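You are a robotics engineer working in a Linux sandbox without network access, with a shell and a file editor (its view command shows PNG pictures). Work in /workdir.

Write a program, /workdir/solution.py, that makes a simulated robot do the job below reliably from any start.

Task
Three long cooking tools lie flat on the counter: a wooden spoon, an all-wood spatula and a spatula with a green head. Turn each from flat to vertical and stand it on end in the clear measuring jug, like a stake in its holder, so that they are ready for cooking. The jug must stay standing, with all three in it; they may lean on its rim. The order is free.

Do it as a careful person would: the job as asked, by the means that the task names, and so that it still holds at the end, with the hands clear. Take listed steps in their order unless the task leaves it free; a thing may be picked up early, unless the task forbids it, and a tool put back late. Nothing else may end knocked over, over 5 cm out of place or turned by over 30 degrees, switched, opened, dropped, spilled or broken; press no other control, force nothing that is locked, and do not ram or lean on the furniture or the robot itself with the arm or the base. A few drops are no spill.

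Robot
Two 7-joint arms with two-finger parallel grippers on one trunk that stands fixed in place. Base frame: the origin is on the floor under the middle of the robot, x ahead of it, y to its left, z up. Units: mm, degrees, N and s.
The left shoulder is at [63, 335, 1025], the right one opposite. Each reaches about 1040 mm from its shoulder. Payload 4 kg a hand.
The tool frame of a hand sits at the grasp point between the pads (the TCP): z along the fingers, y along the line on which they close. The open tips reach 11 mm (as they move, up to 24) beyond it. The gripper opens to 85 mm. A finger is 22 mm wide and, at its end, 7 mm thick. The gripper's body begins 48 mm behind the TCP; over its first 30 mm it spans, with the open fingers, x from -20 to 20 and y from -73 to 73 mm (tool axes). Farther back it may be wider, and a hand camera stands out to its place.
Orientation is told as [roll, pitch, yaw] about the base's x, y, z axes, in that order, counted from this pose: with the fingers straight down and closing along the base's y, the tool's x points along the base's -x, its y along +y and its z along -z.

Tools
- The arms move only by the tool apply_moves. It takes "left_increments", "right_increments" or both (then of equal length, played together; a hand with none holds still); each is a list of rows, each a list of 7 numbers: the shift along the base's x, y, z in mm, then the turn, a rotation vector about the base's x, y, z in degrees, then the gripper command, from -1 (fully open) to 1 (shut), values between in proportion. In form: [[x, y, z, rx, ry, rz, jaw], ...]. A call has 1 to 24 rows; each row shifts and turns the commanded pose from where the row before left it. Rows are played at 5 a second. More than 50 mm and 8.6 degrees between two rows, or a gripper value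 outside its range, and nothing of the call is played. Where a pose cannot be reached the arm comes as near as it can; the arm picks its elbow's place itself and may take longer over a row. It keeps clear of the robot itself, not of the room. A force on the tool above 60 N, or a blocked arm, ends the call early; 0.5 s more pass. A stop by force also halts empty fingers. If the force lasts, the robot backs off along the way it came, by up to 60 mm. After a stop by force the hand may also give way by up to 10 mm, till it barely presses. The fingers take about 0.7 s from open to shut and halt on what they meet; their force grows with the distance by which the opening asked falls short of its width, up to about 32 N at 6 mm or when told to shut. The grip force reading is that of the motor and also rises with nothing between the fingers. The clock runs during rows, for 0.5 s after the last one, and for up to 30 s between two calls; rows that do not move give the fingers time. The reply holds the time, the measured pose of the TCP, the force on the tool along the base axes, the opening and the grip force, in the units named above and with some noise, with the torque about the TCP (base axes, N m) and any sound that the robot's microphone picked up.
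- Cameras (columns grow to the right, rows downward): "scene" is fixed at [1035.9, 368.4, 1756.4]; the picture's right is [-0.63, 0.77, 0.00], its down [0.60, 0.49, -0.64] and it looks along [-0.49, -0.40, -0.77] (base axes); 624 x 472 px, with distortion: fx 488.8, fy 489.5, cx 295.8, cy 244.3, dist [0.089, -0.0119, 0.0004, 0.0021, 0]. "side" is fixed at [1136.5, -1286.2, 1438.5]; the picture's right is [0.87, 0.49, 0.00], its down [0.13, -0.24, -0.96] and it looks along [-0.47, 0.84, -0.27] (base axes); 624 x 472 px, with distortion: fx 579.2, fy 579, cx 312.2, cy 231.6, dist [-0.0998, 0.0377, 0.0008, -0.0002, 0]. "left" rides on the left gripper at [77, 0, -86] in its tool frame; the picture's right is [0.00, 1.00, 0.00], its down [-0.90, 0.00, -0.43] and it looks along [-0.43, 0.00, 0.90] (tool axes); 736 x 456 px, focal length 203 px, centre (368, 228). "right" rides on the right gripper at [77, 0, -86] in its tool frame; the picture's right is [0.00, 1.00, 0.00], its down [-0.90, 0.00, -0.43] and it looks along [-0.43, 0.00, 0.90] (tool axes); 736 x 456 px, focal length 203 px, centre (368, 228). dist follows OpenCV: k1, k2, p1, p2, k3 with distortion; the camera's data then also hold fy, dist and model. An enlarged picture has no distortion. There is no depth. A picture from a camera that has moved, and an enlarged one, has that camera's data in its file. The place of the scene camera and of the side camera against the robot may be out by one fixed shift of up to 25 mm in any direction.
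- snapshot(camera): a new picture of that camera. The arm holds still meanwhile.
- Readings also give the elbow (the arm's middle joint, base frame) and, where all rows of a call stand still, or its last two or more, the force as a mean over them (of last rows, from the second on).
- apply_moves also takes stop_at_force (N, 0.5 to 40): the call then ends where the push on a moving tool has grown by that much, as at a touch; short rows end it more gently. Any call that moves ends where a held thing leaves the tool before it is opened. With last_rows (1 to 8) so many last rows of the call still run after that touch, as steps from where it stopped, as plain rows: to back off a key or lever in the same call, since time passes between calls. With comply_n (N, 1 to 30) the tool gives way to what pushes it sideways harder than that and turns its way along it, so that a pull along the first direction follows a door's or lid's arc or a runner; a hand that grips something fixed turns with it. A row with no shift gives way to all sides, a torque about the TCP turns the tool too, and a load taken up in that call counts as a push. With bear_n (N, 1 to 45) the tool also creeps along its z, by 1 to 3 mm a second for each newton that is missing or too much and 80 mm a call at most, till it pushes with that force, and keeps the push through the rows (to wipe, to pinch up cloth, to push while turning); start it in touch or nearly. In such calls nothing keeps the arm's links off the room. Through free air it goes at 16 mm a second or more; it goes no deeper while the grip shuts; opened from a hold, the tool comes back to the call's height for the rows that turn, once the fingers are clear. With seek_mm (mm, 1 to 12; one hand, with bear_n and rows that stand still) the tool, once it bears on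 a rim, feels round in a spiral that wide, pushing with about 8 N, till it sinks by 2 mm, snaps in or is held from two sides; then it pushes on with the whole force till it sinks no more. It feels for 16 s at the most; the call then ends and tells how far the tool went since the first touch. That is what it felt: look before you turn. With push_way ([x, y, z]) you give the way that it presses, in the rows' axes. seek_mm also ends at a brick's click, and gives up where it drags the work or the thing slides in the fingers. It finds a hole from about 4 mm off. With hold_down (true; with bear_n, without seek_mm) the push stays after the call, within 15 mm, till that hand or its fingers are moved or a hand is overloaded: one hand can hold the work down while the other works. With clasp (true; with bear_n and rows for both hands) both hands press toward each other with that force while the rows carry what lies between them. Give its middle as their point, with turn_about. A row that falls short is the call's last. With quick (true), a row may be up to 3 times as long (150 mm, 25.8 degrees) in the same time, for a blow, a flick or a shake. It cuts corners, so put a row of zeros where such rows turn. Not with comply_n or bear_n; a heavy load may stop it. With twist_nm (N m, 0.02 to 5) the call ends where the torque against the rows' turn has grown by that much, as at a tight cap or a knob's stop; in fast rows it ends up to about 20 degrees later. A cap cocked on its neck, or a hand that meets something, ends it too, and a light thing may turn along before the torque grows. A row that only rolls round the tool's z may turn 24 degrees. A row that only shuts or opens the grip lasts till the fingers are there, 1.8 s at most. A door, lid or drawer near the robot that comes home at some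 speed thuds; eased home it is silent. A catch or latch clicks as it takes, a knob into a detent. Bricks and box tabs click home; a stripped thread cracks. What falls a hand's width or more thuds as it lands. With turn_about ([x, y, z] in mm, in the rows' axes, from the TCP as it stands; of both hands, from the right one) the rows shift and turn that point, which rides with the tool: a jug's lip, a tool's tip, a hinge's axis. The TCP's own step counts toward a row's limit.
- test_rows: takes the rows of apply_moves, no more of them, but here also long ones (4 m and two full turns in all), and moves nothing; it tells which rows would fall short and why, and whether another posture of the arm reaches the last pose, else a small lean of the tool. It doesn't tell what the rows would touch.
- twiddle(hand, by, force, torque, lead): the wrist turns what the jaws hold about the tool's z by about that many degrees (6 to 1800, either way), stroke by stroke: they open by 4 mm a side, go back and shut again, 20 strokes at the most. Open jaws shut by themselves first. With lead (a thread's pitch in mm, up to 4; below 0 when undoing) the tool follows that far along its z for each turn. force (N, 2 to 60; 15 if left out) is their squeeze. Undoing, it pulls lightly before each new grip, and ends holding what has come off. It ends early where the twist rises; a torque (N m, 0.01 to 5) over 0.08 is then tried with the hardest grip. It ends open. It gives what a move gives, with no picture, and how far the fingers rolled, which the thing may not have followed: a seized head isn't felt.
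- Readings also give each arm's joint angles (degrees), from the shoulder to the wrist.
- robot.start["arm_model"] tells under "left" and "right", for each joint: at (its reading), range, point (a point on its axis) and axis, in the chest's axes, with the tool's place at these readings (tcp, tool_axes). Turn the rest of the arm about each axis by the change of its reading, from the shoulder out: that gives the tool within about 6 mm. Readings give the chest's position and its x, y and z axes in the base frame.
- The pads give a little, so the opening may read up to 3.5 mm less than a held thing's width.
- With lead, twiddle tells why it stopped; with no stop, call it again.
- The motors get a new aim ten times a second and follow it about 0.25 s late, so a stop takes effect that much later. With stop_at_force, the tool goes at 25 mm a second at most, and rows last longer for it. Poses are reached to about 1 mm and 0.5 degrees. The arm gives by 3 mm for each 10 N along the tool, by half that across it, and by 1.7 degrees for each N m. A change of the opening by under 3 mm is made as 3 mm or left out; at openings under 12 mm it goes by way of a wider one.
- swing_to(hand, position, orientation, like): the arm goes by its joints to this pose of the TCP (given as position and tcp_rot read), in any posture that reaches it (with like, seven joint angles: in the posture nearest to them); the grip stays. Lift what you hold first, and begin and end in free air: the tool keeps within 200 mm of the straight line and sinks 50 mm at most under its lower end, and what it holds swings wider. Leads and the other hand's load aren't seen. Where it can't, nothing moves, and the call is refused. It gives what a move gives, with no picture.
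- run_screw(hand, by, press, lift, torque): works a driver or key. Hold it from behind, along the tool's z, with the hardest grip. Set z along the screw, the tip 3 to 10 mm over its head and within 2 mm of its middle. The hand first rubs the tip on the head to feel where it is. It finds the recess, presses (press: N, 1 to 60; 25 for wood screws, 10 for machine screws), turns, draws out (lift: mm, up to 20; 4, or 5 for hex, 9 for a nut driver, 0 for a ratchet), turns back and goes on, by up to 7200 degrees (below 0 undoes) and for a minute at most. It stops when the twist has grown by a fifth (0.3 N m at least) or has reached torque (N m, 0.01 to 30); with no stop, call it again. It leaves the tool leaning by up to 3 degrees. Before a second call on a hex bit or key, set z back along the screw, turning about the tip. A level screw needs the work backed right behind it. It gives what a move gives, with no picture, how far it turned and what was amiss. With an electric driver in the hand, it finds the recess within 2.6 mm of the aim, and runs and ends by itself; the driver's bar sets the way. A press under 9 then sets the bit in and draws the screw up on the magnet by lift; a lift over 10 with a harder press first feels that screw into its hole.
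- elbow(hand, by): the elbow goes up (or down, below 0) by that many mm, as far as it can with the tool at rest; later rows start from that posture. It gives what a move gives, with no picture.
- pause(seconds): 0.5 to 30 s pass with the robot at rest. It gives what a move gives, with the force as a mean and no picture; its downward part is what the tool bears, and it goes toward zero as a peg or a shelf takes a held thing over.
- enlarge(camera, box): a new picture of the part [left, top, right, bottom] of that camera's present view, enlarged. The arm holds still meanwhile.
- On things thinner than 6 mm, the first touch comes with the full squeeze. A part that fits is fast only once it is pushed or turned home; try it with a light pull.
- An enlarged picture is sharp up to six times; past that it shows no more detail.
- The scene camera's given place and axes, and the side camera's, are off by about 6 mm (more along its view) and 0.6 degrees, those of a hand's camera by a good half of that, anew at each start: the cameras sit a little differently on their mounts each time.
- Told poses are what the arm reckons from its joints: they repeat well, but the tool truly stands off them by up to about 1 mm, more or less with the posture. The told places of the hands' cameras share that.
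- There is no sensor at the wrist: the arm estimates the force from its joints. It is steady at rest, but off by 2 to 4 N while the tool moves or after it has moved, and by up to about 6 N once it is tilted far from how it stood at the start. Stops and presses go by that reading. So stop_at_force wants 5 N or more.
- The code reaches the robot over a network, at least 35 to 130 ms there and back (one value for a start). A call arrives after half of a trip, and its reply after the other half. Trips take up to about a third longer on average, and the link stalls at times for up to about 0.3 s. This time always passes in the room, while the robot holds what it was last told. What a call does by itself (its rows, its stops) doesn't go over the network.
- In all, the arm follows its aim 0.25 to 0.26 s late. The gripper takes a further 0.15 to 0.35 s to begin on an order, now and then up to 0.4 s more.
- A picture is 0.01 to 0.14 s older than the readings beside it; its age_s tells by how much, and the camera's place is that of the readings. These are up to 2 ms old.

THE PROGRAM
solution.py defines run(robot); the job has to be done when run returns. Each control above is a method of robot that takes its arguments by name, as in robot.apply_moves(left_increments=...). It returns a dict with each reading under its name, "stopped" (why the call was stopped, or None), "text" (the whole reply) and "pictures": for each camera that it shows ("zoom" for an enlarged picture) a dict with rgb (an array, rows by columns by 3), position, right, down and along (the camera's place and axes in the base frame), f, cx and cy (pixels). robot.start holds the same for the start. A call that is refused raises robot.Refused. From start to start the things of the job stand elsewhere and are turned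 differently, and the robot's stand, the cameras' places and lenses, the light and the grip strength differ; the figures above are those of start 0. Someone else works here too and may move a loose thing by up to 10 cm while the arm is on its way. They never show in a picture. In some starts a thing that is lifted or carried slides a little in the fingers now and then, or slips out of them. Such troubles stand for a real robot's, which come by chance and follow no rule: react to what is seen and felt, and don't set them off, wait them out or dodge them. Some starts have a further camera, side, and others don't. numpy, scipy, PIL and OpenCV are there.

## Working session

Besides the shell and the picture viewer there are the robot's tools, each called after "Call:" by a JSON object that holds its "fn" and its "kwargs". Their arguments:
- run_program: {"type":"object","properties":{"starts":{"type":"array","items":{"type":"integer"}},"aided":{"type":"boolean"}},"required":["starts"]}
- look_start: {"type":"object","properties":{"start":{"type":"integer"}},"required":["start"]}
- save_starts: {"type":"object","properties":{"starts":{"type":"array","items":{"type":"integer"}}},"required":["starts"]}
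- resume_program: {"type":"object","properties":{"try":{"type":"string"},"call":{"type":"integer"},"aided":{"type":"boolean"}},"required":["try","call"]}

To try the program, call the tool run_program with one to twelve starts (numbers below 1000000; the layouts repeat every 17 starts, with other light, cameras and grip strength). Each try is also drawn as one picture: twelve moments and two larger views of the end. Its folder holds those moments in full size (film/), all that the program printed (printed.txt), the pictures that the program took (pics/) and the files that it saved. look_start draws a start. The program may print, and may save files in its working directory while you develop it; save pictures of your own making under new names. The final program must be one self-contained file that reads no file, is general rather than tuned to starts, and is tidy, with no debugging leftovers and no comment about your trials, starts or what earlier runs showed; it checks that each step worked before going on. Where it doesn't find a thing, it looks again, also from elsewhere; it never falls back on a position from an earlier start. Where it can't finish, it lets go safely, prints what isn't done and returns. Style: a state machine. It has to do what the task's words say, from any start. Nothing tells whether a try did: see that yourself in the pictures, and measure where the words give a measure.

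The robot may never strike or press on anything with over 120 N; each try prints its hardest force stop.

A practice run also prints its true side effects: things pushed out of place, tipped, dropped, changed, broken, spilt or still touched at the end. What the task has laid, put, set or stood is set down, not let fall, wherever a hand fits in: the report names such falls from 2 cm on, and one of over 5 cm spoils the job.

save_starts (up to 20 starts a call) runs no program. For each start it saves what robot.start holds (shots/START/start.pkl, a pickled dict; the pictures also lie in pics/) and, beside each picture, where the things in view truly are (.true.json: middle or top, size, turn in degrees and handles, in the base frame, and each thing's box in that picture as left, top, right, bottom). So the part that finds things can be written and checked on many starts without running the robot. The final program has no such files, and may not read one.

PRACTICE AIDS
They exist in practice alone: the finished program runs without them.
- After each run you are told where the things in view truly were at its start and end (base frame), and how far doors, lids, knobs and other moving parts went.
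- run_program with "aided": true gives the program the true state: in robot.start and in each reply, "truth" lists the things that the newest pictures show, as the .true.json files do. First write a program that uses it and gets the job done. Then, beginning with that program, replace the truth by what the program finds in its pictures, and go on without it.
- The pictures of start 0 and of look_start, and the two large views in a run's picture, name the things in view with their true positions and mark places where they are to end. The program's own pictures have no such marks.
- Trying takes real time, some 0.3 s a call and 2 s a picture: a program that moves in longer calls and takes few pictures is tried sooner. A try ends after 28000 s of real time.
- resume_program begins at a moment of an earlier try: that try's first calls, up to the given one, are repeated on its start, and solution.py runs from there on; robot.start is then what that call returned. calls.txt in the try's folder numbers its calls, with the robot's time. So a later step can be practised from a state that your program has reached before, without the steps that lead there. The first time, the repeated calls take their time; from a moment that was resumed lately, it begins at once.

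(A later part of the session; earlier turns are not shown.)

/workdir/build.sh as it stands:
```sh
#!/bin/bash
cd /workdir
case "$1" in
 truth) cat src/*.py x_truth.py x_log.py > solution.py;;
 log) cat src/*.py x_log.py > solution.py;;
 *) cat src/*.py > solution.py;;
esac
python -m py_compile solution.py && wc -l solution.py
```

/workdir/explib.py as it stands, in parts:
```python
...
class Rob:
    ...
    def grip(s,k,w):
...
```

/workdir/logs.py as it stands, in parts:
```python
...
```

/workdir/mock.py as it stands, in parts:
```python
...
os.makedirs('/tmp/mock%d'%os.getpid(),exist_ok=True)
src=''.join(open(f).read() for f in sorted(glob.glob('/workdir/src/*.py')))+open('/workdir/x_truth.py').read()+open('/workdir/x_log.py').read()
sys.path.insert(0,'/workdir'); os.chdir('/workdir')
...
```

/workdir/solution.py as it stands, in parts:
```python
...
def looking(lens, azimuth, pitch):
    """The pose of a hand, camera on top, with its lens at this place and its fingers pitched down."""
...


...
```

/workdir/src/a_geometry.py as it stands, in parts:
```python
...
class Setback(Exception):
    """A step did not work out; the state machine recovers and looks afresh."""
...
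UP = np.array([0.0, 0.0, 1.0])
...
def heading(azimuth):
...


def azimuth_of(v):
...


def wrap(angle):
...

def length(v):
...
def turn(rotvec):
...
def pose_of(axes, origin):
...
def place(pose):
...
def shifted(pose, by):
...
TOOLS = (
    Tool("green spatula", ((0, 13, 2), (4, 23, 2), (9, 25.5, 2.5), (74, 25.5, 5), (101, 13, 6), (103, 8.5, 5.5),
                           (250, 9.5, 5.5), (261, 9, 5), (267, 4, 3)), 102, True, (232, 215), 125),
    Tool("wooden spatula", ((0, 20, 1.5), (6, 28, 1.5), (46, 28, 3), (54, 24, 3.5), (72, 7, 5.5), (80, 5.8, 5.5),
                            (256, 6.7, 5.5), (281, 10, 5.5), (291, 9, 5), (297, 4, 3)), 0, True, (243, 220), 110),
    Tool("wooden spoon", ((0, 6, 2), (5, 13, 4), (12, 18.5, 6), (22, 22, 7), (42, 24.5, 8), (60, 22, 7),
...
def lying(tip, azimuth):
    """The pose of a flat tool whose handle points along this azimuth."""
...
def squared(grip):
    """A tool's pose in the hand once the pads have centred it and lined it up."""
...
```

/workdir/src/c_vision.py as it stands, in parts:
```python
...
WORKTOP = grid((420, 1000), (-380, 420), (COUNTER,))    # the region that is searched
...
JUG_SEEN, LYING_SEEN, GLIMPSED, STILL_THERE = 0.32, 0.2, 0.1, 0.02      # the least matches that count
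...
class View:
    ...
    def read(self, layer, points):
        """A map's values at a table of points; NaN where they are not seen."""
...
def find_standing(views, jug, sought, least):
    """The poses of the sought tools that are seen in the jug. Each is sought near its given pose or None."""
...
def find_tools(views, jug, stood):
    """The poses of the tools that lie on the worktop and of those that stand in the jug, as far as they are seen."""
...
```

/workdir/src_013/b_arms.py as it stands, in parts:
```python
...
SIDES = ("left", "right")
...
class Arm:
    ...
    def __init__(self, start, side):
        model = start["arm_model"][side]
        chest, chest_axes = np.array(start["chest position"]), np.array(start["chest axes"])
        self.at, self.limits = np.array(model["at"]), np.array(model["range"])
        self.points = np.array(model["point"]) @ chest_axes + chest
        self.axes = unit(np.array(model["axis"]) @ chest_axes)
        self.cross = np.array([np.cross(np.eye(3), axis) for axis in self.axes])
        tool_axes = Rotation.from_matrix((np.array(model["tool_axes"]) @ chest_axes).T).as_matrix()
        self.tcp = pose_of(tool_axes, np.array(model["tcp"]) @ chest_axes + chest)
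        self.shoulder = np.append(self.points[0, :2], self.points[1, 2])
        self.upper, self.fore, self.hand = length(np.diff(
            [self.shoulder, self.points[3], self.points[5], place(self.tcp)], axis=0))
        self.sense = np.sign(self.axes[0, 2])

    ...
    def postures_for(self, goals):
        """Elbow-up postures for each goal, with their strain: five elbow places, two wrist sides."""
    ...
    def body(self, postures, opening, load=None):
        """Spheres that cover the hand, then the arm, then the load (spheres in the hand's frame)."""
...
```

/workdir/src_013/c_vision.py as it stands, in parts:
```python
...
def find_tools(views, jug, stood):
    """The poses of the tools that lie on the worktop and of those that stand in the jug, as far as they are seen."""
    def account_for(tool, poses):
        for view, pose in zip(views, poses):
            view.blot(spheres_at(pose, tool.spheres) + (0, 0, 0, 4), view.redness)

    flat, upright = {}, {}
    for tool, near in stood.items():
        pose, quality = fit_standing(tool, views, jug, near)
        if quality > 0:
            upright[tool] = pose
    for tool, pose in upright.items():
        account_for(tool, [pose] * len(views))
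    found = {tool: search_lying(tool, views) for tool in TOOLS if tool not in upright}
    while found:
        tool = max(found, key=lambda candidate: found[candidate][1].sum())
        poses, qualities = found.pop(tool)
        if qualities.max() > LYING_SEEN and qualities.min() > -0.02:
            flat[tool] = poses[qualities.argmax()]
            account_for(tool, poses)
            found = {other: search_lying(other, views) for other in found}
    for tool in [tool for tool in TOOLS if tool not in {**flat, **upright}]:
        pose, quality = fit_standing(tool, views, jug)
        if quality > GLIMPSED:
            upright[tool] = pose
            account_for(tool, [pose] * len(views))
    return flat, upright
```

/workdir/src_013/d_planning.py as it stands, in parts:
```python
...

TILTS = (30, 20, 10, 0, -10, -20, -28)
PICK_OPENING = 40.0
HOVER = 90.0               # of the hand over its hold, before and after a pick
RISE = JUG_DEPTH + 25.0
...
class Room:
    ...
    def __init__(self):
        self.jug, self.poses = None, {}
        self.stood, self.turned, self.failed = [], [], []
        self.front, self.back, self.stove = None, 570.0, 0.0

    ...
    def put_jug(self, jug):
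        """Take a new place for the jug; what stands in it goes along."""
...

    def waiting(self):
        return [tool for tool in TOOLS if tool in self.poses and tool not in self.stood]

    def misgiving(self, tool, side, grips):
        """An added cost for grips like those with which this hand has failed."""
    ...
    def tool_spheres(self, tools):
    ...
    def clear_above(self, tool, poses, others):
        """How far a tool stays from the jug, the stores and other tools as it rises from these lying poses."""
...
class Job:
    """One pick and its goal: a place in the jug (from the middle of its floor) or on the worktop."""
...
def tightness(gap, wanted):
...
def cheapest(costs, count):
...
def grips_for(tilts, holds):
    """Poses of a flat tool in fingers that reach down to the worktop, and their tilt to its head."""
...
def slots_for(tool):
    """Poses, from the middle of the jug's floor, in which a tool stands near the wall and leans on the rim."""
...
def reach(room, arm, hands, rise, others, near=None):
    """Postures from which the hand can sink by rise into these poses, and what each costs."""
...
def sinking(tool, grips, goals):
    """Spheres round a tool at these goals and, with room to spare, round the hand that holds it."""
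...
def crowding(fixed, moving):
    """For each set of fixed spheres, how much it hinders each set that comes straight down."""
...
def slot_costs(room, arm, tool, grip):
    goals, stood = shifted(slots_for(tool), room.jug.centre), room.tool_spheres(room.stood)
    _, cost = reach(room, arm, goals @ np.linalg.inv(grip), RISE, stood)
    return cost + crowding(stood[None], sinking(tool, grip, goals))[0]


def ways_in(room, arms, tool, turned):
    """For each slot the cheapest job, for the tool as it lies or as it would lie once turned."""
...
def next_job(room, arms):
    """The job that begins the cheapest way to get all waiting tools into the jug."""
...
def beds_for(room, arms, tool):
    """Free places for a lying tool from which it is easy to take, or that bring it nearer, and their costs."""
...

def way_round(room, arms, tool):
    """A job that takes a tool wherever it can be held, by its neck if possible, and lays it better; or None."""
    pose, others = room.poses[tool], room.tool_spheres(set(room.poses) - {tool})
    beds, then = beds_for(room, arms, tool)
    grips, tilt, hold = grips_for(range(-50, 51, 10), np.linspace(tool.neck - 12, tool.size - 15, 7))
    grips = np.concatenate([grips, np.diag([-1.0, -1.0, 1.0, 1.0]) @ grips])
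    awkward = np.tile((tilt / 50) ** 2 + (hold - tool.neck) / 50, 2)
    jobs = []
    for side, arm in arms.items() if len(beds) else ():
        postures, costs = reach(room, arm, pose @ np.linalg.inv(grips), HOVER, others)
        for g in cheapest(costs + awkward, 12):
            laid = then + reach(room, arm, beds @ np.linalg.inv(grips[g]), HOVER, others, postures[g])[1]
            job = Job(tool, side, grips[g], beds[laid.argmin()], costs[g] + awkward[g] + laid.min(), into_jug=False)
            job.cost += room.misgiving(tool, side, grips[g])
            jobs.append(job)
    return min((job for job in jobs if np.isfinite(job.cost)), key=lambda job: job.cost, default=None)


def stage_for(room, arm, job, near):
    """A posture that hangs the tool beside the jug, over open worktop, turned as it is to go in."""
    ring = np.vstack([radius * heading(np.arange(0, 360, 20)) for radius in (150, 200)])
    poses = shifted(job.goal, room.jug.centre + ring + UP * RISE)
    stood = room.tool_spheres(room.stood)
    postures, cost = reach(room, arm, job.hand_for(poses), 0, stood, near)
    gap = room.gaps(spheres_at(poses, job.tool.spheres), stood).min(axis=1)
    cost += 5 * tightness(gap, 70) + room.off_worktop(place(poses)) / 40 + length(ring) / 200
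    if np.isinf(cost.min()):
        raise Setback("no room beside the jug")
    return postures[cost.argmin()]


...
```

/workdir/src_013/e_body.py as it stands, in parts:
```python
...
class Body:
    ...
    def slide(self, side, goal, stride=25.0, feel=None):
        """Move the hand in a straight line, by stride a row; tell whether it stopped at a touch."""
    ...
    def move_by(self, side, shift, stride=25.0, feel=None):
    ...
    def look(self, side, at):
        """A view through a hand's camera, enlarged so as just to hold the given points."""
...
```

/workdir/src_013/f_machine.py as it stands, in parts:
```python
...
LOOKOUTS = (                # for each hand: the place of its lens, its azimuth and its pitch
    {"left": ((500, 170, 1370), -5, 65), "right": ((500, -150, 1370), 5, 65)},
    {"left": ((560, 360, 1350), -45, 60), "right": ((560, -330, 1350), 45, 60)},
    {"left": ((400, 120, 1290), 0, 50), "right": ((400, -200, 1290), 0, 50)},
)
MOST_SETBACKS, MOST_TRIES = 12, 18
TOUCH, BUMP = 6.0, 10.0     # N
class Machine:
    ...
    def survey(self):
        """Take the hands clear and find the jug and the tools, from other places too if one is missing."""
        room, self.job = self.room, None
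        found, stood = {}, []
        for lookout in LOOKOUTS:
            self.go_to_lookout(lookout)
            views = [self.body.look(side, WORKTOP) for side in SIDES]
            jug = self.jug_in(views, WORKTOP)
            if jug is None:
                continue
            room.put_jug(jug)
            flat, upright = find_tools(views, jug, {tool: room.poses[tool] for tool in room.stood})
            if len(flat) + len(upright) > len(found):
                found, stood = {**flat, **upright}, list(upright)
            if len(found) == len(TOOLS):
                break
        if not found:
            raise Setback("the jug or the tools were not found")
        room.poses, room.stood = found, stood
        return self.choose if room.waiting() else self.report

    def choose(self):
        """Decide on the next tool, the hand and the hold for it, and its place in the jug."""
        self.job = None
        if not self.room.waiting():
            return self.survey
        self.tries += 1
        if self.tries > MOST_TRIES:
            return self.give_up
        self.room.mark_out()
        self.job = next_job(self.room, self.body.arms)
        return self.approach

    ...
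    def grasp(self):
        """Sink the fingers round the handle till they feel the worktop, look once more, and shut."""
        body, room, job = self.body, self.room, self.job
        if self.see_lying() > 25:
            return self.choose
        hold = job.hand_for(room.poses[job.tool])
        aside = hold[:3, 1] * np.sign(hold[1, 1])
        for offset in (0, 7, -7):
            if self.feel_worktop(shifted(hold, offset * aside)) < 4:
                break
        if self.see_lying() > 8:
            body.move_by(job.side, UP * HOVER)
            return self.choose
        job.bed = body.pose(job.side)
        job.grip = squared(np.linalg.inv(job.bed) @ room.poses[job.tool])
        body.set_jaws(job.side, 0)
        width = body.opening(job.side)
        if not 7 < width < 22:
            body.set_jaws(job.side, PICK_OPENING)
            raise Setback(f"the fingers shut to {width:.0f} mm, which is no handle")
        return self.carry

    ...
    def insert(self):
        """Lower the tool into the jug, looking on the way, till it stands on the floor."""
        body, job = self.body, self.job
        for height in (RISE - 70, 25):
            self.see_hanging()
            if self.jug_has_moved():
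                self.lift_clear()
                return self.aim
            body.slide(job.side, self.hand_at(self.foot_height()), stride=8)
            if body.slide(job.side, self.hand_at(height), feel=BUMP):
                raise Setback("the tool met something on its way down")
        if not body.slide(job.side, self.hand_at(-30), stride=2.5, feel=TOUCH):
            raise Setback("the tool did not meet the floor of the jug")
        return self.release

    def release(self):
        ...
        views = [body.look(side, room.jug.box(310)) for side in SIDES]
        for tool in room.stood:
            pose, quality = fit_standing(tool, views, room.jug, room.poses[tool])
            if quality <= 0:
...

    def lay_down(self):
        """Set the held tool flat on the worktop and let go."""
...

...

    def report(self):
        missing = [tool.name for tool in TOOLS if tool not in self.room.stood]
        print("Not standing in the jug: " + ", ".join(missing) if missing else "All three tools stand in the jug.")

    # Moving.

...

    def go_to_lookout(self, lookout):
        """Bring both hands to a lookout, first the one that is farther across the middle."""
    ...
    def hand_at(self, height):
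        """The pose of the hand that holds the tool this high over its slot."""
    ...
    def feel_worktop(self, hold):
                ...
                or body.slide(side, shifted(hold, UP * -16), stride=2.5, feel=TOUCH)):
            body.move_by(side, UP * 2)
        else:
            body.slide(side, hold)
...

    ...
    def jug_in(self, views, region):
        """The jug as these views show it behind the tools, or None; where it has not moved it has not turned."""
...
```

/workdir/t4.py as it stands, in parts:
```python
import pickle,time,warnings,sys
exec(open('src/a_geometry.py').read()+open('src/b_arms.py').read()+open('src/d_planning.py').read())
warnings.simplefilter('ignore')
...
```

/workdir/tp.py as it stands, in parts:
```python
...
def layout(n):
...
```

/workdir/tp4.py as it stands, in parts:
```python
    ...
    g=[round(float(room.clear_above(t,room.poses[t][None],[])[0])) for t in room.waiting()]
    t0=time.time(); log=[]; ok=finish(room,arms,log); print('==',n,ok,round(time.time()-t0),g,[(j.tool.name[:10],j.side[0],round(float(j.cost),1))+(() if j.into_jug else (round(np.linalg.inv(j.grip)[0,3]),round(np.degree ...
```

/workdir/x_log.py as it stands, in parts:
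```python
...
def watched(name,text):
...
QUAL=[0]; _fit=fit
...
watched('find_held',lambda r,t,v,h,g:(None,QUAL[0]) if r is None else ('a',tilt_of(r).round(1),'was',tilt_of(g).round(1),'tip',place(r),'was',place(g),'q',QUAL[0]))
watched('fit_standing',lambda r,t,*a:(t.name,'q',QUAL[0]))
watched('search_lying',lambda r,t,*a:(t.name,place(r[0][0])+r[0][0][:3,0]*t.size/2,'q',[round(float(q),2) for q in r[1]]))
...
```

```bash
cd /workdir; python - <<'E'
p='src/d_planning.py'; s=open(p).read()
s=s.replace('''    goals, stood = shifted(slots_for(tool), room.jug.centre), room.tool_spheres(room.stood)
    _, cost = reach(room, arm, goals @ np.linalg.inv(grip), RISE, stood)
    return cost + crowding(stood[None], sinking(tool, grip, goals))[0]
''','''    """What each slot costs with this grip. A handle that is let go over the spout has no rim to rest on."""
    goals, stood = shifted(slots_for(tool), room.jug.centre), room.tool_spheres(room.stood)
    _, cost = reach(room, arm, goals @ np.linalg.inv(grip), RISE, stood)
    from_spout = np.abs(wrap(azimuth_of(goals[:, :3, 0]) - room.jug.handle - 180))
    return cost + crowding(stood[None], sinking(tool, grip, goals))[0] + np.interp(from_spout, (15, 30), (2, 0))
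''')
open(p,'w').write(s)
s=open('tp4.py').read().replace("(() if j.into_jug else","((round(azimuth_of(j.goal[:3,0])),) if j.into_jug else")
open('tp4.py','w').write(s)
E
python tp4.py | sed 's/wooden //g; s/green spat/green/g'
```

```text
== 0 True 5 [39, 24, 115] [('green', 'l', 0.1, -15), ('spa', 'r', 0.3, -150), ('spo', 'r', 3.9, 90)]
== 1 True 6 [67, 41, 23] [('spa', 'r', 2.6, 45), ('green', 'r', 0.3, -90), ('spo', 'r', 1.4, 150)]
== 2 True 5 [57, 65, 43] [('spa', 'r', 4.9, 30), ('green', 'l', 1.8, 150), ('spo', 'r', 0.9, -90)]
== 3 True 7 [95, 108, 24] [('spa', 'r', 1.2, 75), ('green', 'l', 0.2, -135), ('spo', 'r', 0.6, -30)]
== 4 True 5 [42, 46, 23] [('green', 'l', 0.1, 15), ('spa', 'r', 0.3, -120), ('spo', 'r', 0.9, 120)]
== 5 True 7 [23, 25, 24] [('green', 'l', 0.1, 15), ('spa', 'r', 0.2, -120), ('spo', 'r', 0.6, 120)]
== 6 True 7 [62, 67, 25] [('green', 'l', 0.2, 45), ('spa', 'r', 0.3, -90), ('spo', 'r', 4.4, 96, -10, 108), ('spo', 'r', 1.8, 150)]
== 7 True 7 [40, 25, 24] [('green', 'l', 0.1, 0), ('spa', 'r', 0.2, -150), ('spo', 'r', 0.9, 105)]
== 8 True 5 [64, 44, 43] [('green', 'l', 1.4, 0), ('spa', 'r', 0.2, -135), ('spo', 'r', 1.2, 105)]
== 9 True 4 [40, 64, 24] [('green', 'l', 0.1, 30), ('spo', 'r', 0.8, -75), ('spa', 'r', 3.4, 90, -20, 85), ('spa', 'l', 2.9, 165)]
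== 10 True 5 [32, 24, 41] [('green', 'l', 0.4, 30), ('spa', 'r', 0.3, -105), ('spo', 'r', 0.2, 135)]
== 11 True 4 [108, 44, 43] [('green', 'l', 1.9, 0), ('spa', 'r', 0.3, -135), ('spo', 'r', 2.3, 120)]
== 12 True 5 [78, 63, 25] [('green', 'l', 0.1, 0), ('spa', 'r', 0.1, -135), ('spo', 'r', 3.2, 105)]
== 13 True 4 [91, 54, 23] [('spa', 'l', 2.9, 0), ('spo', 'r', 1.1, -90), ('green', 'l', 2.2, 101, -30, -94), ('green', 'r', 1.4, 180)]
== 14 True 5 [63, 61, 24] [('green', 'l', 0.3, 0), ('spa', 'r', 0.3, -135), ('spo', 'r', 0.7, 105)]
== 15 True 7 [51, 24, 54] [('green', 'r', 1.5, 109, -10, 109), ('green', 'l', 0.5, 15), ('spa', 'r', 4.5, -120), ('spo', 'r', 1.9, 120)]
== 16 True 4 [93, 74, 23] [('green', 'l', 0.1, -15), ('spa', 'r', 3.7, -150), ('spo', 'r', 1.5, 105)]
```

```bash
cd /workdir; python - <<'E'
from tp import *
room,arms,d=layout(13); print(room.jug,{t.name:(place(p),azimuth_of(p[:3,0])) for t,p in room.poses.items()})
for t in TOOLS:
    for turned in (False,True):
        w=ways_in(room,arms,t,turned)
        print(t.name,turned,[(j.side[0],round(azimuth_of(j.goal[:3,0])),round(j.cost,1)) for j in sorted(w.values(),key=lambda j:j.cost)[:14]])
    w=way_round(room,arms,t); print('   turn',w and (w.side,w.cost))
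E
```

```text
Jug(centre=array([795., 196., 919.]), handle=177.0) {'green spatula': (array([604.8,  43.3, 921. ]), np.float64(-4.0000000000000195)), 'wooden spatula': (array([908.5, -91. , 921. ]), np.float64(180.0)), 'wooden spoon': (array([ 938.3, -215.8,  921. ]), np.float64(177.0))}
green spatula False []
green spatula True [('l', 180, np.float64(5.2)), ('l', 150, np.float64(5.2)), ('l', -135, np.float64(5.2)), ('l', -165, np.float64(5.2)), ('l', 120, np.float64(5.2)), ('l', 135, np.float64(5.3)), ('r', -120, np.float64(5.3)), ('l', -150, np.float64(5.3)), ('l', 165, np.float64(5.5)), ('l', -30, np.float64(5.7)), ('l', -60, np.float64(6.2)), ('l', -45, np.float64(6.3)), ('l', 30, np.float64(6.3)), ('l', 45, np.float64(6.6))]
   turn None
wooden spatula False [('r', -165, np.float64(0.3)), ('r', -120, np.float64(0.3)), ('r', 180, np.float64(0.4)), ('r', -135, np.float64(0.4)), ('r', -150, np.float64(0.4)), ('r', -105, np.float64(0.5)), ('l', 150, np.float64(0.8)), ('l', 120, np.float64(0.9)), ('l', 135, np.float64(0.9)), ('l', 165, np.float64(1.2)), ('l', -30, np.float64(2.4)), ('l', -45, np.float64(2.5)), ('l', 0, np.float64(2.9)), ('l', -15, np.float64(3.2))]
wooden spatula True [('l', 180, np.float64(5.2)), ('l', 150, np.float64(5.2)), ('l', -135, np.float64(5.2)), ('l', 120, np.float64(5.2)), ('l', -165, np.float64(5.2)), ('l', 135, np.float64(5.3)), ('r', -120, np.float64(5.3)), ('l', -150, np.float64(5.3)), ('l', 165, np.float64(5.6)), ('l', -60, np.float64(6.2)), ('l', -45, np.float64(6.3)), ('l', 30, np.float64(6.3)), ('l', -30, np.float64(6.7)), ('r', -105, np.float64(6.7))]
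   turn ('right', np.float64(3.264898397487996))
wooden spoon False [('r', -150, np.float64(0.6)), ('r', -135, np.float64(0.7)), ('r', -120, np.float64(0.7)), ('r', 150, np.float64(0.7)), ('r', -165, np.float64(0.7)), ('r', -90, np.float64(0.7)), ('r', -165, np.float64(0.7)), ('r', 150, np.float64(0.8)), ('r', -120, np.float64(0.8)), ('r', -135, np.float64(0.8)), ('r', -105, np.float64(0.8)), ('r', -75, np.float64(0.8)), ('r', 180, np.float64(0.8)), ('r', -150, np.float64(0.8))]
wooden spoon True [('l', -60, np.float64(5.1)), ('l', -75, np.float64(5.1)), ('l', 60, np.float64(5.1)), ('l', 45, np.float64(5.1)), ('l', 75, np.float64(5.1)), ('l', 180, np.float64(5.1)), ('l', -45, np.float64(5.1)), ('l', -90, np.float64(5.2)), ('l', 150, np.float64(5.2)), ('l', -165, np.float64(5.2)), ('l', -75, np.float64(5.2)), ('l', 135, np.float64(5.2)), ('r', 150, np.float64(5.2)), ('l', 60, np.float64(5.2))]
   turn ('right', np.float64(2.1686123481350608))
```

```bash
cd /workdir; sed -i 's/np.interp(from_spout, (15, 30), (2, 0))/np.interp(from_spout, (15, 30), (3.5, 0))/' src/d_planning.py; cat > t10.py <<'E'
from tp import *
room,arms,d=layout(6); print(room.jug,room.front,room.back,room.stove,{t.name:(place(p),azimuth_of(p[:3,0])) for t,p in room.poses.items()})
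for _ in range(2):
    job=next_job(room,arms); room.poses[job.tool]=shifted(job.goal,room.jug.centre); room.stood.append(job.tool)
t=TOOLS[2]
for c in ((702,-38),(715,-16)):
    room.poses[t]=lying(np.array([*c,921])-heading(108.)*t.size/2,108.)
    beds,then=beds_for(room,arms,t); print(len(beds),np.sort(then)[:5],room.clear_above(t,room.poses[t][None],[]))
    print(len(ways_in(room,arms,t,False)),len(ways_in(room,arms,t,True)),way_round(room,arms,t))
E
python t10.py
```

```text
Jug(centre=array([665., 189., 919.]), handle=32.0) 567.5 932.2330663097039 -268.08279777725517 {'green spatula': (array([868.2,  31.7, 921. ]), np.float64(176.0)), 'wooden spatula': (array([864.5, -60. , 921. ]), np.float64(180.0)), 'wooden spoon': (array([ 614.8, -165.9,  921. ]), np.float64(-12.000000000000032))}
56 [0.5 0.7 0.8 0.8 1. ] [29.4]
0 67 Job(tool=Tool(name='wooden spoon', outline=((0, 6, 2), (5, 13, 4), (12, 18.5, 6), (22, 22, 7), (42, 24.5, 8), (60, 22, 7), (73, 16.5, 6.5), (86, 6, 6), (292, 6.5, 6), (299, 3, 3)), green_to=0, flat_end=False, holds=(250, 222), neck=112), side='right', grip=array([[   0.6,    0. ,   -0.8, -182.6],
       [   0. ,    1. ,    0. ,    0. ],
       [   0.8,    0. ,    0.6, -189. ],
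       [   0. ,    0. ,    0. ,    1. ]]), goal=array([[  -0.3,    1. ,   -0. ,  698.2],
       [   1. ,    0.3,   -0. , -240.2],
       [   0. ,   -0. ,   -1. ,  921. ],
       [   0. ,    0. ,    0. ,    1. ]]), cost=np.float64(10.5579066614967), into_jug=False, stage=None, bed=None)
70 [0.3 0.4 0.5 0.6 0.6] [7.3]
0 67 None
```

```bash
cd /workdir; cat >> t10.py <<'E'
pose=room.poses[t]
grips, tilt, hold = grips_for(range(-50, 51, 10), np.linspace(t.neck - 12, t.size - 15, 7))
grips = np.concatenate([grips, np.diag([-1.0, -1.0, 1.0, 1.0]) @ grips])
others=room.tool_spheres(room.stood)
for side,arm in arms.items():
    hands=pose@np.linalg.inv(grips)
    P,S=arm.postures_for(hands); print(side,'ik',np.isfinite(S.min(1)).reshape(2,11,7).astype(int).transpose(0,2,1).reshape(14,11))
    post,c=reach(room,arm,hands,HOVER,others); print(c.reshape(2,11,7).transpose(0,2,1).reshape(14,11))
E
python t10.py | tail -58
```

```text
70 [0.3 0.4 0.5 0.6 0.6] [7.3]
0 67 None
left ik [[0 0 0 0 0 0 0 1 1 1 1]
 [0 0 0 0 0 0 0 1 1 1 1]
 [0 0 0 0 0 0 1 1 1 1 1]
 [0 0 0 0 0 0 1 1 1 1 1]
 [0 0 0 0 0 1 1 1 1 1 1]
 [0 0 0 0 0 1 1 1 1 1 1]
 [0 0 0 0 1 1 1 1 1 1 1]
 [0 0 0 0 0 0 0 1 1 1 1]
 [0 0 0 0 0 0 0 1 1 1 1]
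 [0 0 0 0 0 0 1 1 1 1 1]
 [0 0 0 0 0 0 1 1 1 1 1]
 [0 0 0 0 0 1 1 1 1 1 1]
 [0 0 0 0 0 1 1 1 1 1 1]
 [0 0 0 0 1 1 1 1 1 1 1]]
[[inf inf inf inf inf inf inf inf inf inf inf]
 [inf inf inf inf inf inf inf inf inf inf inf]
 [inf inf inf inf inf inf inf inf inf inf inf]
 [inf inf inf inf inf inf inf inf inf inf inf]
 [inf inf inf inf inf inf inf inf inf inf inf]
 [inf inf inf inf inf inf inf inf inf inf inf]
 [inf inf inf inf inf inf inf inf inf inf inf]
 [inf inf inf inf inf inf inf inf inf inf inf]
 [inf inf inf inf inf inf inf inf inf inf inf]
 [inf inf inf inf inf inf inf inf inf inf inf]
 [inf inf inf inf inf inf inf inf inf inf inf]
 [inf inf inf inf inf inf inf inf inf inf inf]
 [inf inf inf inf inf inf inf inf inf inf inf]
 [inf inf inf inf inf inf inf inf inf inf inf]]
right ik [[0 0 0 0 0 0 0 0 0 0 0]
 [0 0 0 0 0 0 0 0 0 0 0]
 [0 0 0 0 0 0 0 0 0 0 0]
 [0 0 0 0 0 0 0 0 0 0 0]
 [0 0 0 0 0 0 0 0 0 0 0]
 [1 0 0 0 0 0 0 0 0 0 0]
 [1 0 0 0 0 0 0 0 0 0 0]
 [0 0 0 0 0 0 0 0 0 0 0]
 [0 0 0 0 0 0 0 0 0 0 0]
 [0 0 0 0 0 0 0 0 0 0 0]
 [0 0 0 0 0 0 0 0 0 0 0]
 [0 0 0 0 0 0 0 0 0 0 0]
 [1 0 0 0 0 0 0 0 0 0 0]
 [1 0 0 0 0 0 0 0 0 0 0]]
[[inf inf inf inf inf inf inf inf inf inf inf]
 [inf inf inf inf inf inf inf inf inf inf inf]
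 [inf inf inf inf inf inf inf inf inf inf inf]
 [inf inf inf inf inf inf inf inf inf inf inf]
 [inf inf inf inf inf inf inf inf inf inf inf]
 [inf inf inf inf inf inf inf inf inf inf inf]
 [inf inf inf inf inf inf inf inf inf inf inf]
 [inf inf inf inf inf inf inf inf inf inf inf]
 [inf inf inf inf inf inf inf inf inf inf inf]
 [inf inf inf inf inf inf inf inf inf inf inf]
 [inf inf inf inf inf inf inf inf inf inf inf]
 [inf inf inf inf inf inf inf inf inf inf inf]
 [inf inf inf inf inf inf inf inf inf inf inf]
 [inf inf inf inf inf inf inf inf inf inf inf]]
```

```bash
cd /workdir; ls -la /tmp/bad*.pkl; python - <<'E'
p='src/d_planning.py'; s=open(p).read()
old=s[s.index('def way_round('):s.index('def stage_for(')]
new='''def way_round(room, arms, tool):
    """A job that takes a tool wherever it can be held, by its neck if possible, and lays it better; or None."""
    pose, others = room.poses[tool], room.tool_spheres(set(room.poses) - {tool})
    beds, then = beds_for(room, arms, tool)
    level, tilt, hold = grips_for(range(-50, 51, 10), np.linspace(tool.neck - 12, tool.size - 15, 7))
    level = np.concatenate([level, np.diag([-1.0, -1.0, 1.0, 1.0]) @ level])
    jobs = []
    for arm, roll in itertools.product(arms.values(), (0, SIDE_TILT, -SIDE_TILT)) if len(beds) else ():
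        grips = level @ pose_of(turn((roll, 0, 0)), np.zeros(3))
        postures, costs = reach(room, arm, pose @ np.linalg.inv(grips), HOVER, others)
        costs += np.tile((tilt / 50) ** 2 + (hold - tool.neck) / 50, 2) + abs(roll)
        for g in cheapest(costs, 4 if roll else 12):
            laid = then + reach(room, arm, beds @ np.linalg.inv(level[g]), HOVER, others, postures[g])[1]
            cost = costs[g] + laid.min() + room.misgiving(tool, arm.side, grips[g])
            jobs.append(Job(tool, arm.side, grips[g], beds[laid.argmin()], cost, into_jug=False))
    return min((job for job in jobs if np.isfinite(job.cost)), key=lambda job: job.cost, default=None)


'''
s=s.replace(old,new)
s=s.replace("PICK_OPENING = 40.0\n","SIDE_TILT = 12.0           # of a hand that cannot get at a tool from straight above\nPICK_OPENING = 40.0\n")
open(p,'w').write(s)
p='src/b_arms.py'; s=open(p).read()
s=s.replace('''        model = start["arm_model"][side]
''','''        self.side, model = side, start["arm_model"][side]
''')
open(p,'w').write(s)
E
python tp4.py /tmp/bad0.pkl bad_a.pkl | sed 's/wooden //g; s/green spat/green/g'; python t10.py 2>&1 | head -20
```

```text
-rw-r--r-- 1 agent agent 1156 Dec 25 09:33 /tmp/bad0.pkl
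-rw-r--r-- 1 agent agent    5 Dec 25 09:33 /tmp/bad1.pkl
== 0 True 7 [17, 24, 115] [('spa', 'r', 0.3, -135), ('spo', 'r', 3.9, -15), ('green', 'l', 17.1, 121, 160, 174), ('green', 'l', 0.7, 105)]
== 10 True 7 [-39, 24, 41] [('spa', 'l', 0.9, 30), ('spo', 'r', 0.2, -75), ('green', 'l', 17.8, 256, 170, 173), ('green', 'l', 0.4, 180)]
== 0 True 7 [46, 24, 115] [('green', 'l', 5.0, -15), ('spa', 'r', 0.3, -150), ('spo', 'r', 3.9, 90)]
== 0 True 8 [24, 24, 115] [('spa', 'r', 0.3, -135), ('spo', 'r', 3.9, -15), ('green', 'l', 15.4, 125, 150, 180), ('green', 'l', 0.7, 105)]
== 6 True 2 [26] [('spo', 'r', 5.9, 96, -10, 108), ('spo', 'r', 3.4, 105)]
== 8 True 8 [16, 44, 43] [('spa', 'l', 2.1, 0), ('green', 'r', 1.7, 96, -40, 82), ('green', 'l', 0.6, -135), ('spo', 'r', 1.1, 120)]
== 12 True 8 [18, 63, 25] [('spa', 'r', 0.3, 15), ('spo', 'r', 2.9, 120), ('green', 'r', 7.4, 269, 140, 180), ('green', 'l', 0.4, -135)]
== 7 True 13 [-53, 25, 24] [('green', 'r', 2.4, 144, 160, -150), ('green', 'l', 0.4, 0), ('spa', 'r', 0.2, -150), ('spo', 'r', 0.9, 105)]
== 13 True 7 [91, -25, 23] [('spo', 'r', 0.9, -45), ('spa', 'r', 1.1, -135), ('green', 'l', 4.8, 101, -30, -94), ('green', 'r', 1.0, 121, 20, -94), ('green', 'r', 0.6, 121, 20, -94), ('green', 'r', 19.9, 180)]
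== 13 True 2 [83] [('green', 'r', 4.4, 199, 140, -124), ('green', 'r', 0.9, 180)]
== 13 True 3 [5] [('green', 'l', 5.4, 143, -40, -94), ('green', 'r', 1.5, 180)]
== 15 True 7 [17, 24, 54] [('spa', 'r', 5.0, 30), ('spo', 'r', 1.9, 135), ('green', 'l', 6.2, 264, 30, 139), ('green', 'r', 0.3, -105)]
Jug(centre=array([665., 189., 919.]), handle=32.0) 567.5 932.2330663097039 -268.08279777725517 {'green spatula': (array([868.2,  31.7, 921. ]), np.float64(176.0)), 'wooden spatula': (array([864.5, -60. , 921. ]), np.float64(180.0)), 'wooden spoon': (array([ 614.8, -165.9,  921. ]), np.float64(-12.000000000000032))}
56 [0.5 0.7 0.8 0.8 1. ] [29.4]
0 67 Job(tool=Tool(name='wooden spoon', outline=((0, 6, 2), (5, 13, 4), (12, 18.5, 6), (22, 22, 7), (42, 24.5, 8), (60, 22, 7), (73, 16.5, 6.5), (86, 6, 6), (292, 6.5, 6), (299, 3, 3)), green_to=0, flat_end=False, holds=(250, 222), neck=112), side='right', grip=array([[   0.6,    0. ,   -0.8, -182.6],
       [   0. ,    1. ,    0. ,    0. ],
       [   0.8,    0. ,    0.6, -189. ],
       [   0. ,    0. ,    0. ,    1. ]]), goal=array([[  -0.3,    1. ,   -0. ,  698.2],
       [   1. ,    0.3,   -0. , -240.2],
       [   0. ,   -0. ,   -1. ,  921. ],
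       [   0. ,    0. ,    0. ,    1. ]]), cost=np.float64(10.5579066614967), into_jug=False, stage=None, bed=None)
70 [0.3 0.4 0.5 0.6 0.6] [7.3]
0 67 Job(tool=Tool(name='wooden spoon', outline=((0, 6, 2), (5, 13, 4), (12, 18.5, 6), (22, 22, 7), (42, 24.5, 8), (60, 22, 7), (73, 16.5, 6.5), (86, 6, 6), (292, 6.5, 6), (299, 3, 3)), green_to=0, flat_end=False, holds=(250, 222), neck=112), side='left', grip=array([[-0.9, -0.1, -0.3, 94. ],
       [ 0. , -1. ,  0.2,  0. ],
       [-0.3,  0.2,  0.9, 56.4],
       [ 0. ,  0. ,  0. ,  1. ]]), goal=array([[  -0.7,    0.7,   -0. ,  759.8],
       [   0.7,    0.7,   -0. , -126.6],
       [   0. ,   -0. ,   -1. ,  921. ],
       [   0. ,    0. ,    0. ,    1. ]]), cost=np.float64(12.560459406085084), into_jug=False, stage=None, bed=None)
left ik [[0 0 0 0 0 0 0 1 1 1 1]
 [0 0 0 0 0 0 0 1 1 1 1]
 [0 0 0 0 0 0 1 1 1 1 1]
```

```bash
cd /workdir; python - <<'E'
p='src/d_planning.py'; s=open(p).read()
old=s[s.index('    level, tilt, hold = grips_for(range(-50'):s.index('    return min((job for job in jobs if np.isfinite')]
new='''    level, tilt, hold = grips_for(range(-50, 51, 10), np.linspace(tool.neck - 12, tool.size - 15, 7))
    level = np.concatenate([level, np.diag([-1.0, -1.0, 1.0, 1.0]) @ level])
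    jobs = []
    for arm, roll in itertools.product(arms.values(), SIDE_TILTS) if len(beds) else ():
        grips = level @ pose_of(turn((roll, 0, 0)), UP * abs(roll) / 3)
        postures, costs = reach(room, arm, pose @ np.linalg.inv(grips), HOVER, others)
        costs += np.tile((tilt / 50) ** 2 + (hold - tool.neck) / 50, 2) + abs(roll)
        for g in cheapest(costs, 4 if roll else 12):
            laid = then + reach(room, arm, beds @ np.linalg.inv(grips[g]), HOVER, others, postures[g])[1]
            cost = costs[g] + laid.min() + room.misgiving(tool, arm.side, grips[g])
            jobs.append(Job(tool, arm.side, grips[g], beds[laid.argmin()], cost, into_jug=False))
'''
s=s.replace(old,new)
s=s.replace('''TILTS = (30, 20, 10, 0, -10, -20, -28)
SIDE_TILT = 12.0           # of a hand that cannot get at a tool from straight above
''','''TILTS = (30, 20, 10, 0, -10, -20, -28)      # of the fingers towards the head of a lying tool
SIDE_TILTS = (0, 12, -12)                   # across it, where they cannot get at it otherwise
''')
s=s.replace('''        self.stood, self.turned, self.failed = [], [], []
''','''        self.stood, self.unsure = [], []        # the tools in the jug, and which of them were not seen last
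        self.turned, self.failed, self.blocked = [], [], []
''')
s=s.replace('''    return cost + crowding(stood[None], sinking(tool, grip, goals))[0] + np.interp(from_spout, (15, 30), (3.5, 0))
''','''    cost += np.interp(from_spout, (15, 30), (3.5, 0)) + crowding(stood[None], sinking(tool, grip, goals))[0]
    return cost + sum(8 * tightness(length(place(slots) - foot), 30) for foot in room.blocked)
''')
s=s.replace('''    goals, stood = shifted(slots_for(tool), room.jug.centre), room.tool_spheres(room.stood)
    _, cost = reach(room, arm, goals @ np.linalg.inv(grip), RISE, stood)
    from_spout''','''    slots = slots_for(tool)
    goals, stood = shifted(slots, room.jug.centre), room.tool_spheres(room.stood)
    _, cost = reach(room, arm, goals @ np.linalg.inv(grip), RISE, stood)
    from_spout''')
open(p,'w').write(s)

p='src/f_machine.py'; s=open(p).read()
s=s.replace('''        job.grip = squared(np.linalg.inv(job.bed) @ room.poses[job.tool])
''','''        grip = np.linalg.inv(job.bed) @ room.poses[job.tool]
        job.grip = squared(grip) if job.into_jug else grip
''')
s=s.replace('''            body.move_by(side, UP * 2)
''','''            body.move_by(side, UP * (2 - 10 * abs(hold[2, 1])))
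''')
s=s.replace('''            if body.slide(job.side, self.hand_at(height), feel=BUMP):
                raise''','''            if body.slide(job.side, self.hand_at(height), feel=BUMP):
                self.room.blocked.append(place(job.goal))
                raise''')
old=s[s.index('        for tool in room.stood:\n            pose, quality = fit_standing'):s.index('    def lay_down(self)')]
new='''        upright = find_standing(views, room.jug, room.standing(), STILL_THERE)
        room.poses.update(upright)
        for tool in room.stood:
            if tool not in upright:
                raise Setback(f"the {tool.name} is not seen standing")
        return self.choose

'''
s=s.replace(old,new)
old=s[s.index('        found, stood = {}, []'):s.index('    def choose(self)')]
new='''        flat, upright = {}, {}
        for lookout in LOOKOUTS:
            self.go_to_lookout(lookout)
            views = [self.body.look(side, room.in_view()) for side in SIDES]
            jug = self.jug_in(views, WORKTOP)
            if jug is None:
                continue
            room.put_jug(jug)
            flat, upright = max((flat, upright), find_tools(views, jug, room.standing()),
                                key=lambda found: sum(map(len, found)))
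            if len(flat) + len(upright) == len(TOOLS):
                break
        if not flat and not upright:
            raise Setback("the jug or the tools were not found")
        room.put_tools(flat, upright)
        return self.choose if flat else self.report

'''
s=s.replace(old,new)
old=s[s.index('    def report(self)'):s.index('    # Moving.')]
new='''    def report(self):
        missing = [tool.name for tool in TOOLS if tool not in self.room.stood or tool in self.room.unsure]
        print("Not seen standing in the jug: " + ", ".join(missing) if missing else "All three tools stand in the jug.")

'''
s=s.replace(old,new)
s=s.replace("room.in_view()","WORKTOP")
open(p,'w').write(s)

p='src/d_planning.py'; s=open(p).read()
s=s.replace('''    def waiting(self):
''','''    def put_tools(self, flat, upright):
        """Take the tools as they were found. One that stood in the jug and is seen nowhere may be hidden there."""
        hidden = {tool: pose for tool, pose in self.standing().items() if tool not in {**flat, **upright}}
        self.poses, self.stood, self.unsure = {**flat, **upright, **hidden}, [*upright, *hidden], [*hidden]

    def standing(self):
        return {tool: self.poses[tool] for tool in self.stood}

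    def waiting(self):
''')
open(p,'w').write(s)
E
python logs.py 013_start47:57,58 013_start53:35,36 013_start64:47,48; grep -n "pic" runs/013_start53/trace.txt | tail -2;  grep -n "pic" runs/013_start64/trace.txt | tail -2
```

```text
220:      pic 35 {'camera': 'left', 'box': [227, 0, 621, 279]}
221:      pic 36 {'camera': 'right', 'box': [104, 0, 497, 278]}
363:      pic 47 {'camera': 'left', 'box': [228, 0, 622, 278]}
364:      pic 48 {'camera': 'right', 'box': [103, 0, 498, 279]}
```

View /tmp/s.png

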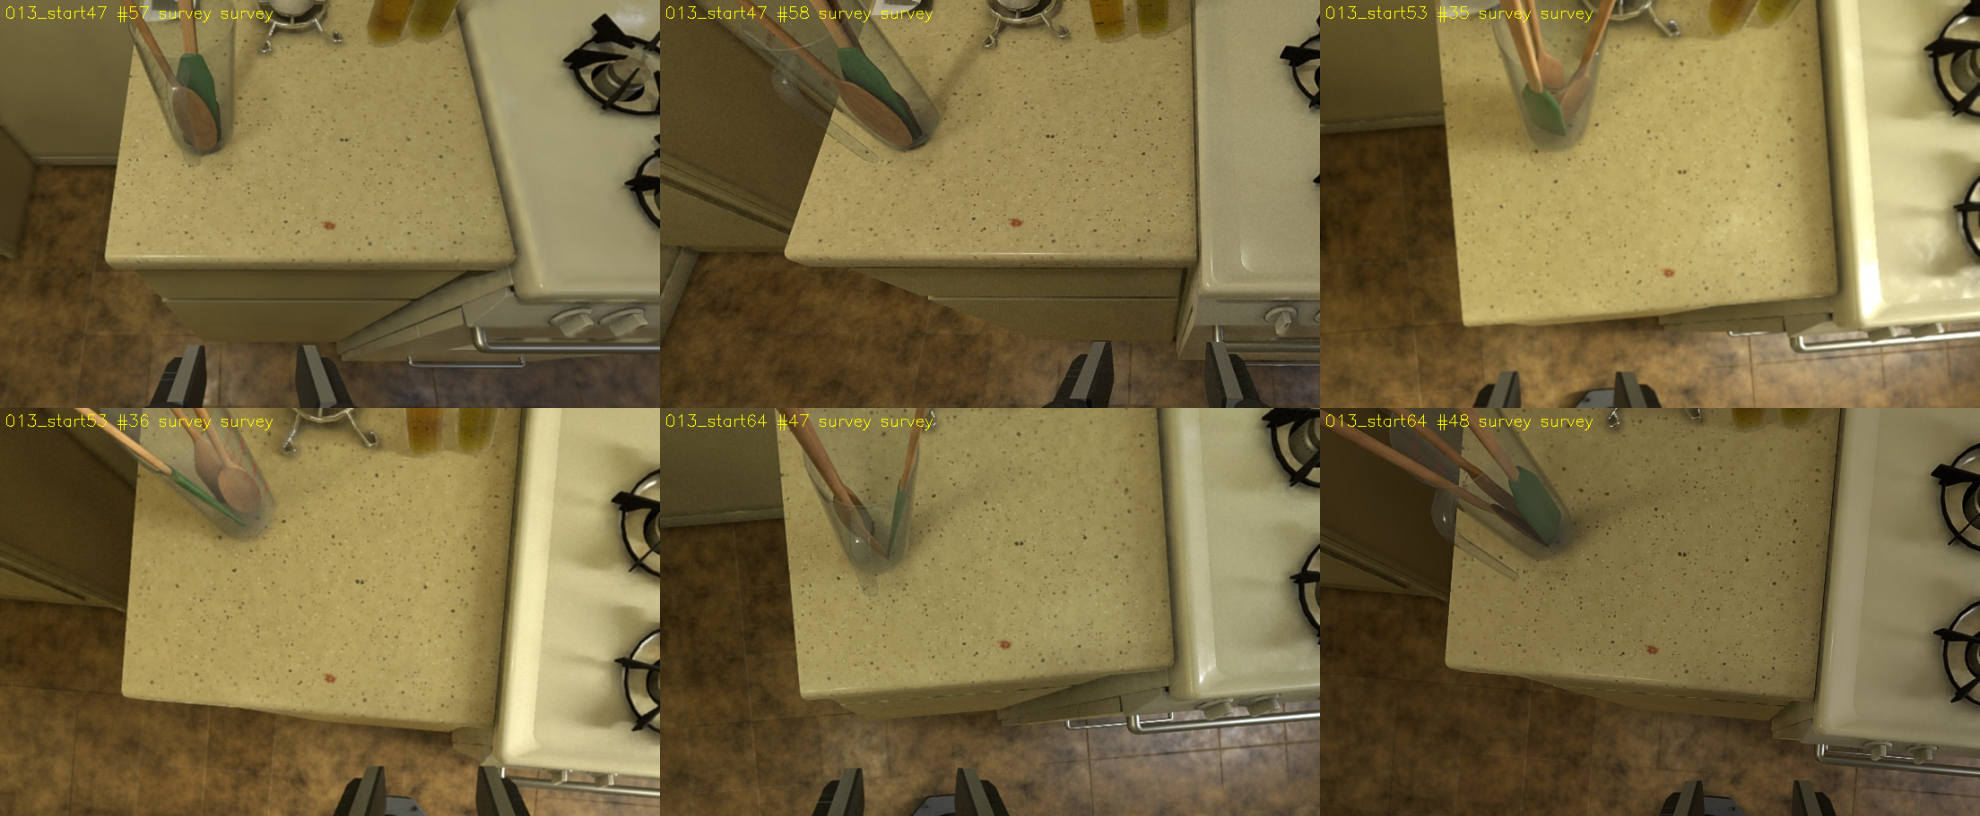

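```bash
cd /workdir; python - <<'E'
p='src/f_machine.py'; s=open(p).read()
s=s.replace('''        flat, upright = {}, {}
        for lookout in LOOKOUTS:
            self.go_to_lookout(lookout)
            views = [self.body.look(side, WORKTOP) for side in SIDES]
''','''        flat, upright, region = {}, {}, np.vstack([WORKTOP, room.tool_spheres(room.stood)[:, :3]])
        for lookout in LOOKOUTS:
            self.go_to_lookout(lookout)
            views = [self.body.look(side, region) for side in SIDES]
''')
s=s.replace('''    {"left": ((560, 360, 1350), -45, 60), "right": ((560, -330, 1350), 45, 60)},
    {"left": ((400, 120, 1290), 0, 50), "right": ((400, -200, 1290), 0, 50)},
''','''    {"left": ((520, 380, 1360), -45, 50), "right": ((520, -330, 1360), 45, 50)},
    {"left": ((400, 120, 1310), 0, 42), "right": ((400, -200, 1310), 0, 42)},
''')
open(p,'w').write(s)
p='x_log.py'; s=open(p).read()
s=s.replace("watched('fit_standing',lambda r,t,*a:(t.name,'q',QUAL[0]))","watched('fit_standing',lambda r,t,*a:(t.name,'q',QUAL[0],'lean',np.degrees(np.arccos(r[0][2,0])).round(),'az',azimuth_of(r[0][:3,0]).round()))")
s=s.replace("""{'' if j.into_jug else 'TURN'}\"""","""{'' if j.into_jug else 'TURN'} {'ROLL' if abs(j.grip[1,2])>.1 else ''}\"""")
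open(p,'w').write(s)
E
cat > t11.py <<'E'
from tp import *
for n in range(17):
    room,arms,d=layout(n); out=[]
    for lk in LOOKOUTS:
        for side in SIDES:
            hand = looking(*(np.array([value], float) for value in lk[side]))
            (posture,), (cost,) = reach(room, arms[side], hand, 0, room.tool_spheres([])); out.append(cost)
    print(n,np.array(out))
E
python t11.py; for n in 6 13 15; do python mock.py $n 2>&1 | tail -8; done; ./build.sh log; sed -i 's/^SIDE_TILTS = (0, 12, -12)/SIDE_TILTS = (12, -12)/; s/ + abs(roll)$//' solution.py; diff <(cat src/*.py x_log.py) solution.py
```

```text
0 [0.  0.  0.1 0.  0.1 0.1]
1 [0.  0.  0.1 0.  0.1 0.1]
2 [0.  0.  0.1 0.  0.1 0.1]
3 [0.  0.  0.1 0.  0.1 0.1]
4 [0.  0.  0.1 0.  0.1 0.1]
5 [0.  0.  0.1 0.  0.1 0.1]
6 [0.  0.  0.1 0.  0.1 0.1]
7 [0.  0.  0.1 0.  0.1 0.1]
8 [0.  0.  0.1 0.  0.1 0.1]
9 [0.  0.  0.1 0.  0.1 0.1]
10 [0.  0.  0.1 0.  0.1 0.1]
11 [0.  0.  0.1 0.  0.1 0.1]
12 [0.  0.  0.1 0.  0.1 0.1]
13 [0.  0.  0.1 0.  0.1 0.1]
14 [0.  0.  0.1 0.  0.1 0.1]
15 [0.  0.  0.1 0.  0.1 0.1]
16 [0.  0.  0.1 0.  0.1 0.1]
    ~~~^^^^^^^^^^^^^^^
  File "solution", line 1428, in run
  File "solution", line 1022, in run
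  File "solution", line 1396, in g
  File "solution", line 1155, in release
  File "solution", line 518, in find_standing
  File "solution", line 506, in account_for
AttributeError: 'View' object has no attribute 'redness'
    ~~~^^^^^^^^^^^^^^^
  File "solution", line 1428, in run
  File "solution", line 1022, in run
  File "solution", line 1396, in g
  File "solution", line 1155, in release
  File "solution", line 518, in find_standing
  File "solution", line 506, in account_for
AttributeError: 'View' object has no attribute 'redness'
    ~~~^^^^^^^^^^^^^^^
  File "solution", line 1428, in run
  File "solution", line 1022, in run
  File "solution", line 1396, in g
  File "solution", line 1155, in release
  File "solution", line 518, in find_standing
  File "solution", line 506, in account_for
AttributeError: 'View' object has no attribute 'redness'
1395 solution.py
554c554
< SIDE_TILTS = (0, 12, -12)                   # across it, where they cannot get at it otherwise
---
> SIDE_TILTS = (12, -12)                   # across it, where they cannot get at it otherwise
805c805
<         costs += np.tile((tilt / 50) ** 2 + (hold - tool.neck) / 50, 2) + abs(roll)
---
>         costs += np.tile((tilt / 50) ** 2 + (hold - tool.neck) / 50, 2)
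```

```bash
cd /workdir; echo 'def account_for(*a): pass' >> x_truth.py; cp solution.py /tmp/forced.py; for n in 6 13; do python mock.py $n 2>&1 | tail -8; done; cp /tmp/forced.py solution.py; grep -n "^SIDE_TILTS" solution.py
```

```text
green spatula left a=20 g=240 facing=45 lean=45 cost=0.2  
wooden spatula right a=20 g=251 facing=90 lean=-90 cost=0.3  
wooden spoon right a=-10 g=96 facing=-180 lean=108 cost=4.4 TURN 
wooden spoon right a=-10 g=246 facing=60 lean=150 cost=1.8  
All three tools stand in the jug.
t 267.4
cpu 18
/tmp/mock5338
green spatula left a=-30 g=101 facing=-180 lean=-94 cost=4.8 TURN 
green spatula right a=20 g=121 facing=-180 lean=-94 cost=1.0 TURN 
green spatula right a=20 g=121 facing=-180 lean=-94 cost=0.6 TURN 
green spatula right a=20 g=240 facing=0 lean=180 cost=19.9  
All three tools stand in the jug.
t 330.3
cpu 21
/tmp/mock5340
554:SIDE_TILTS = (12, -12)                   # across it, where they cannot get at it otherwise
```

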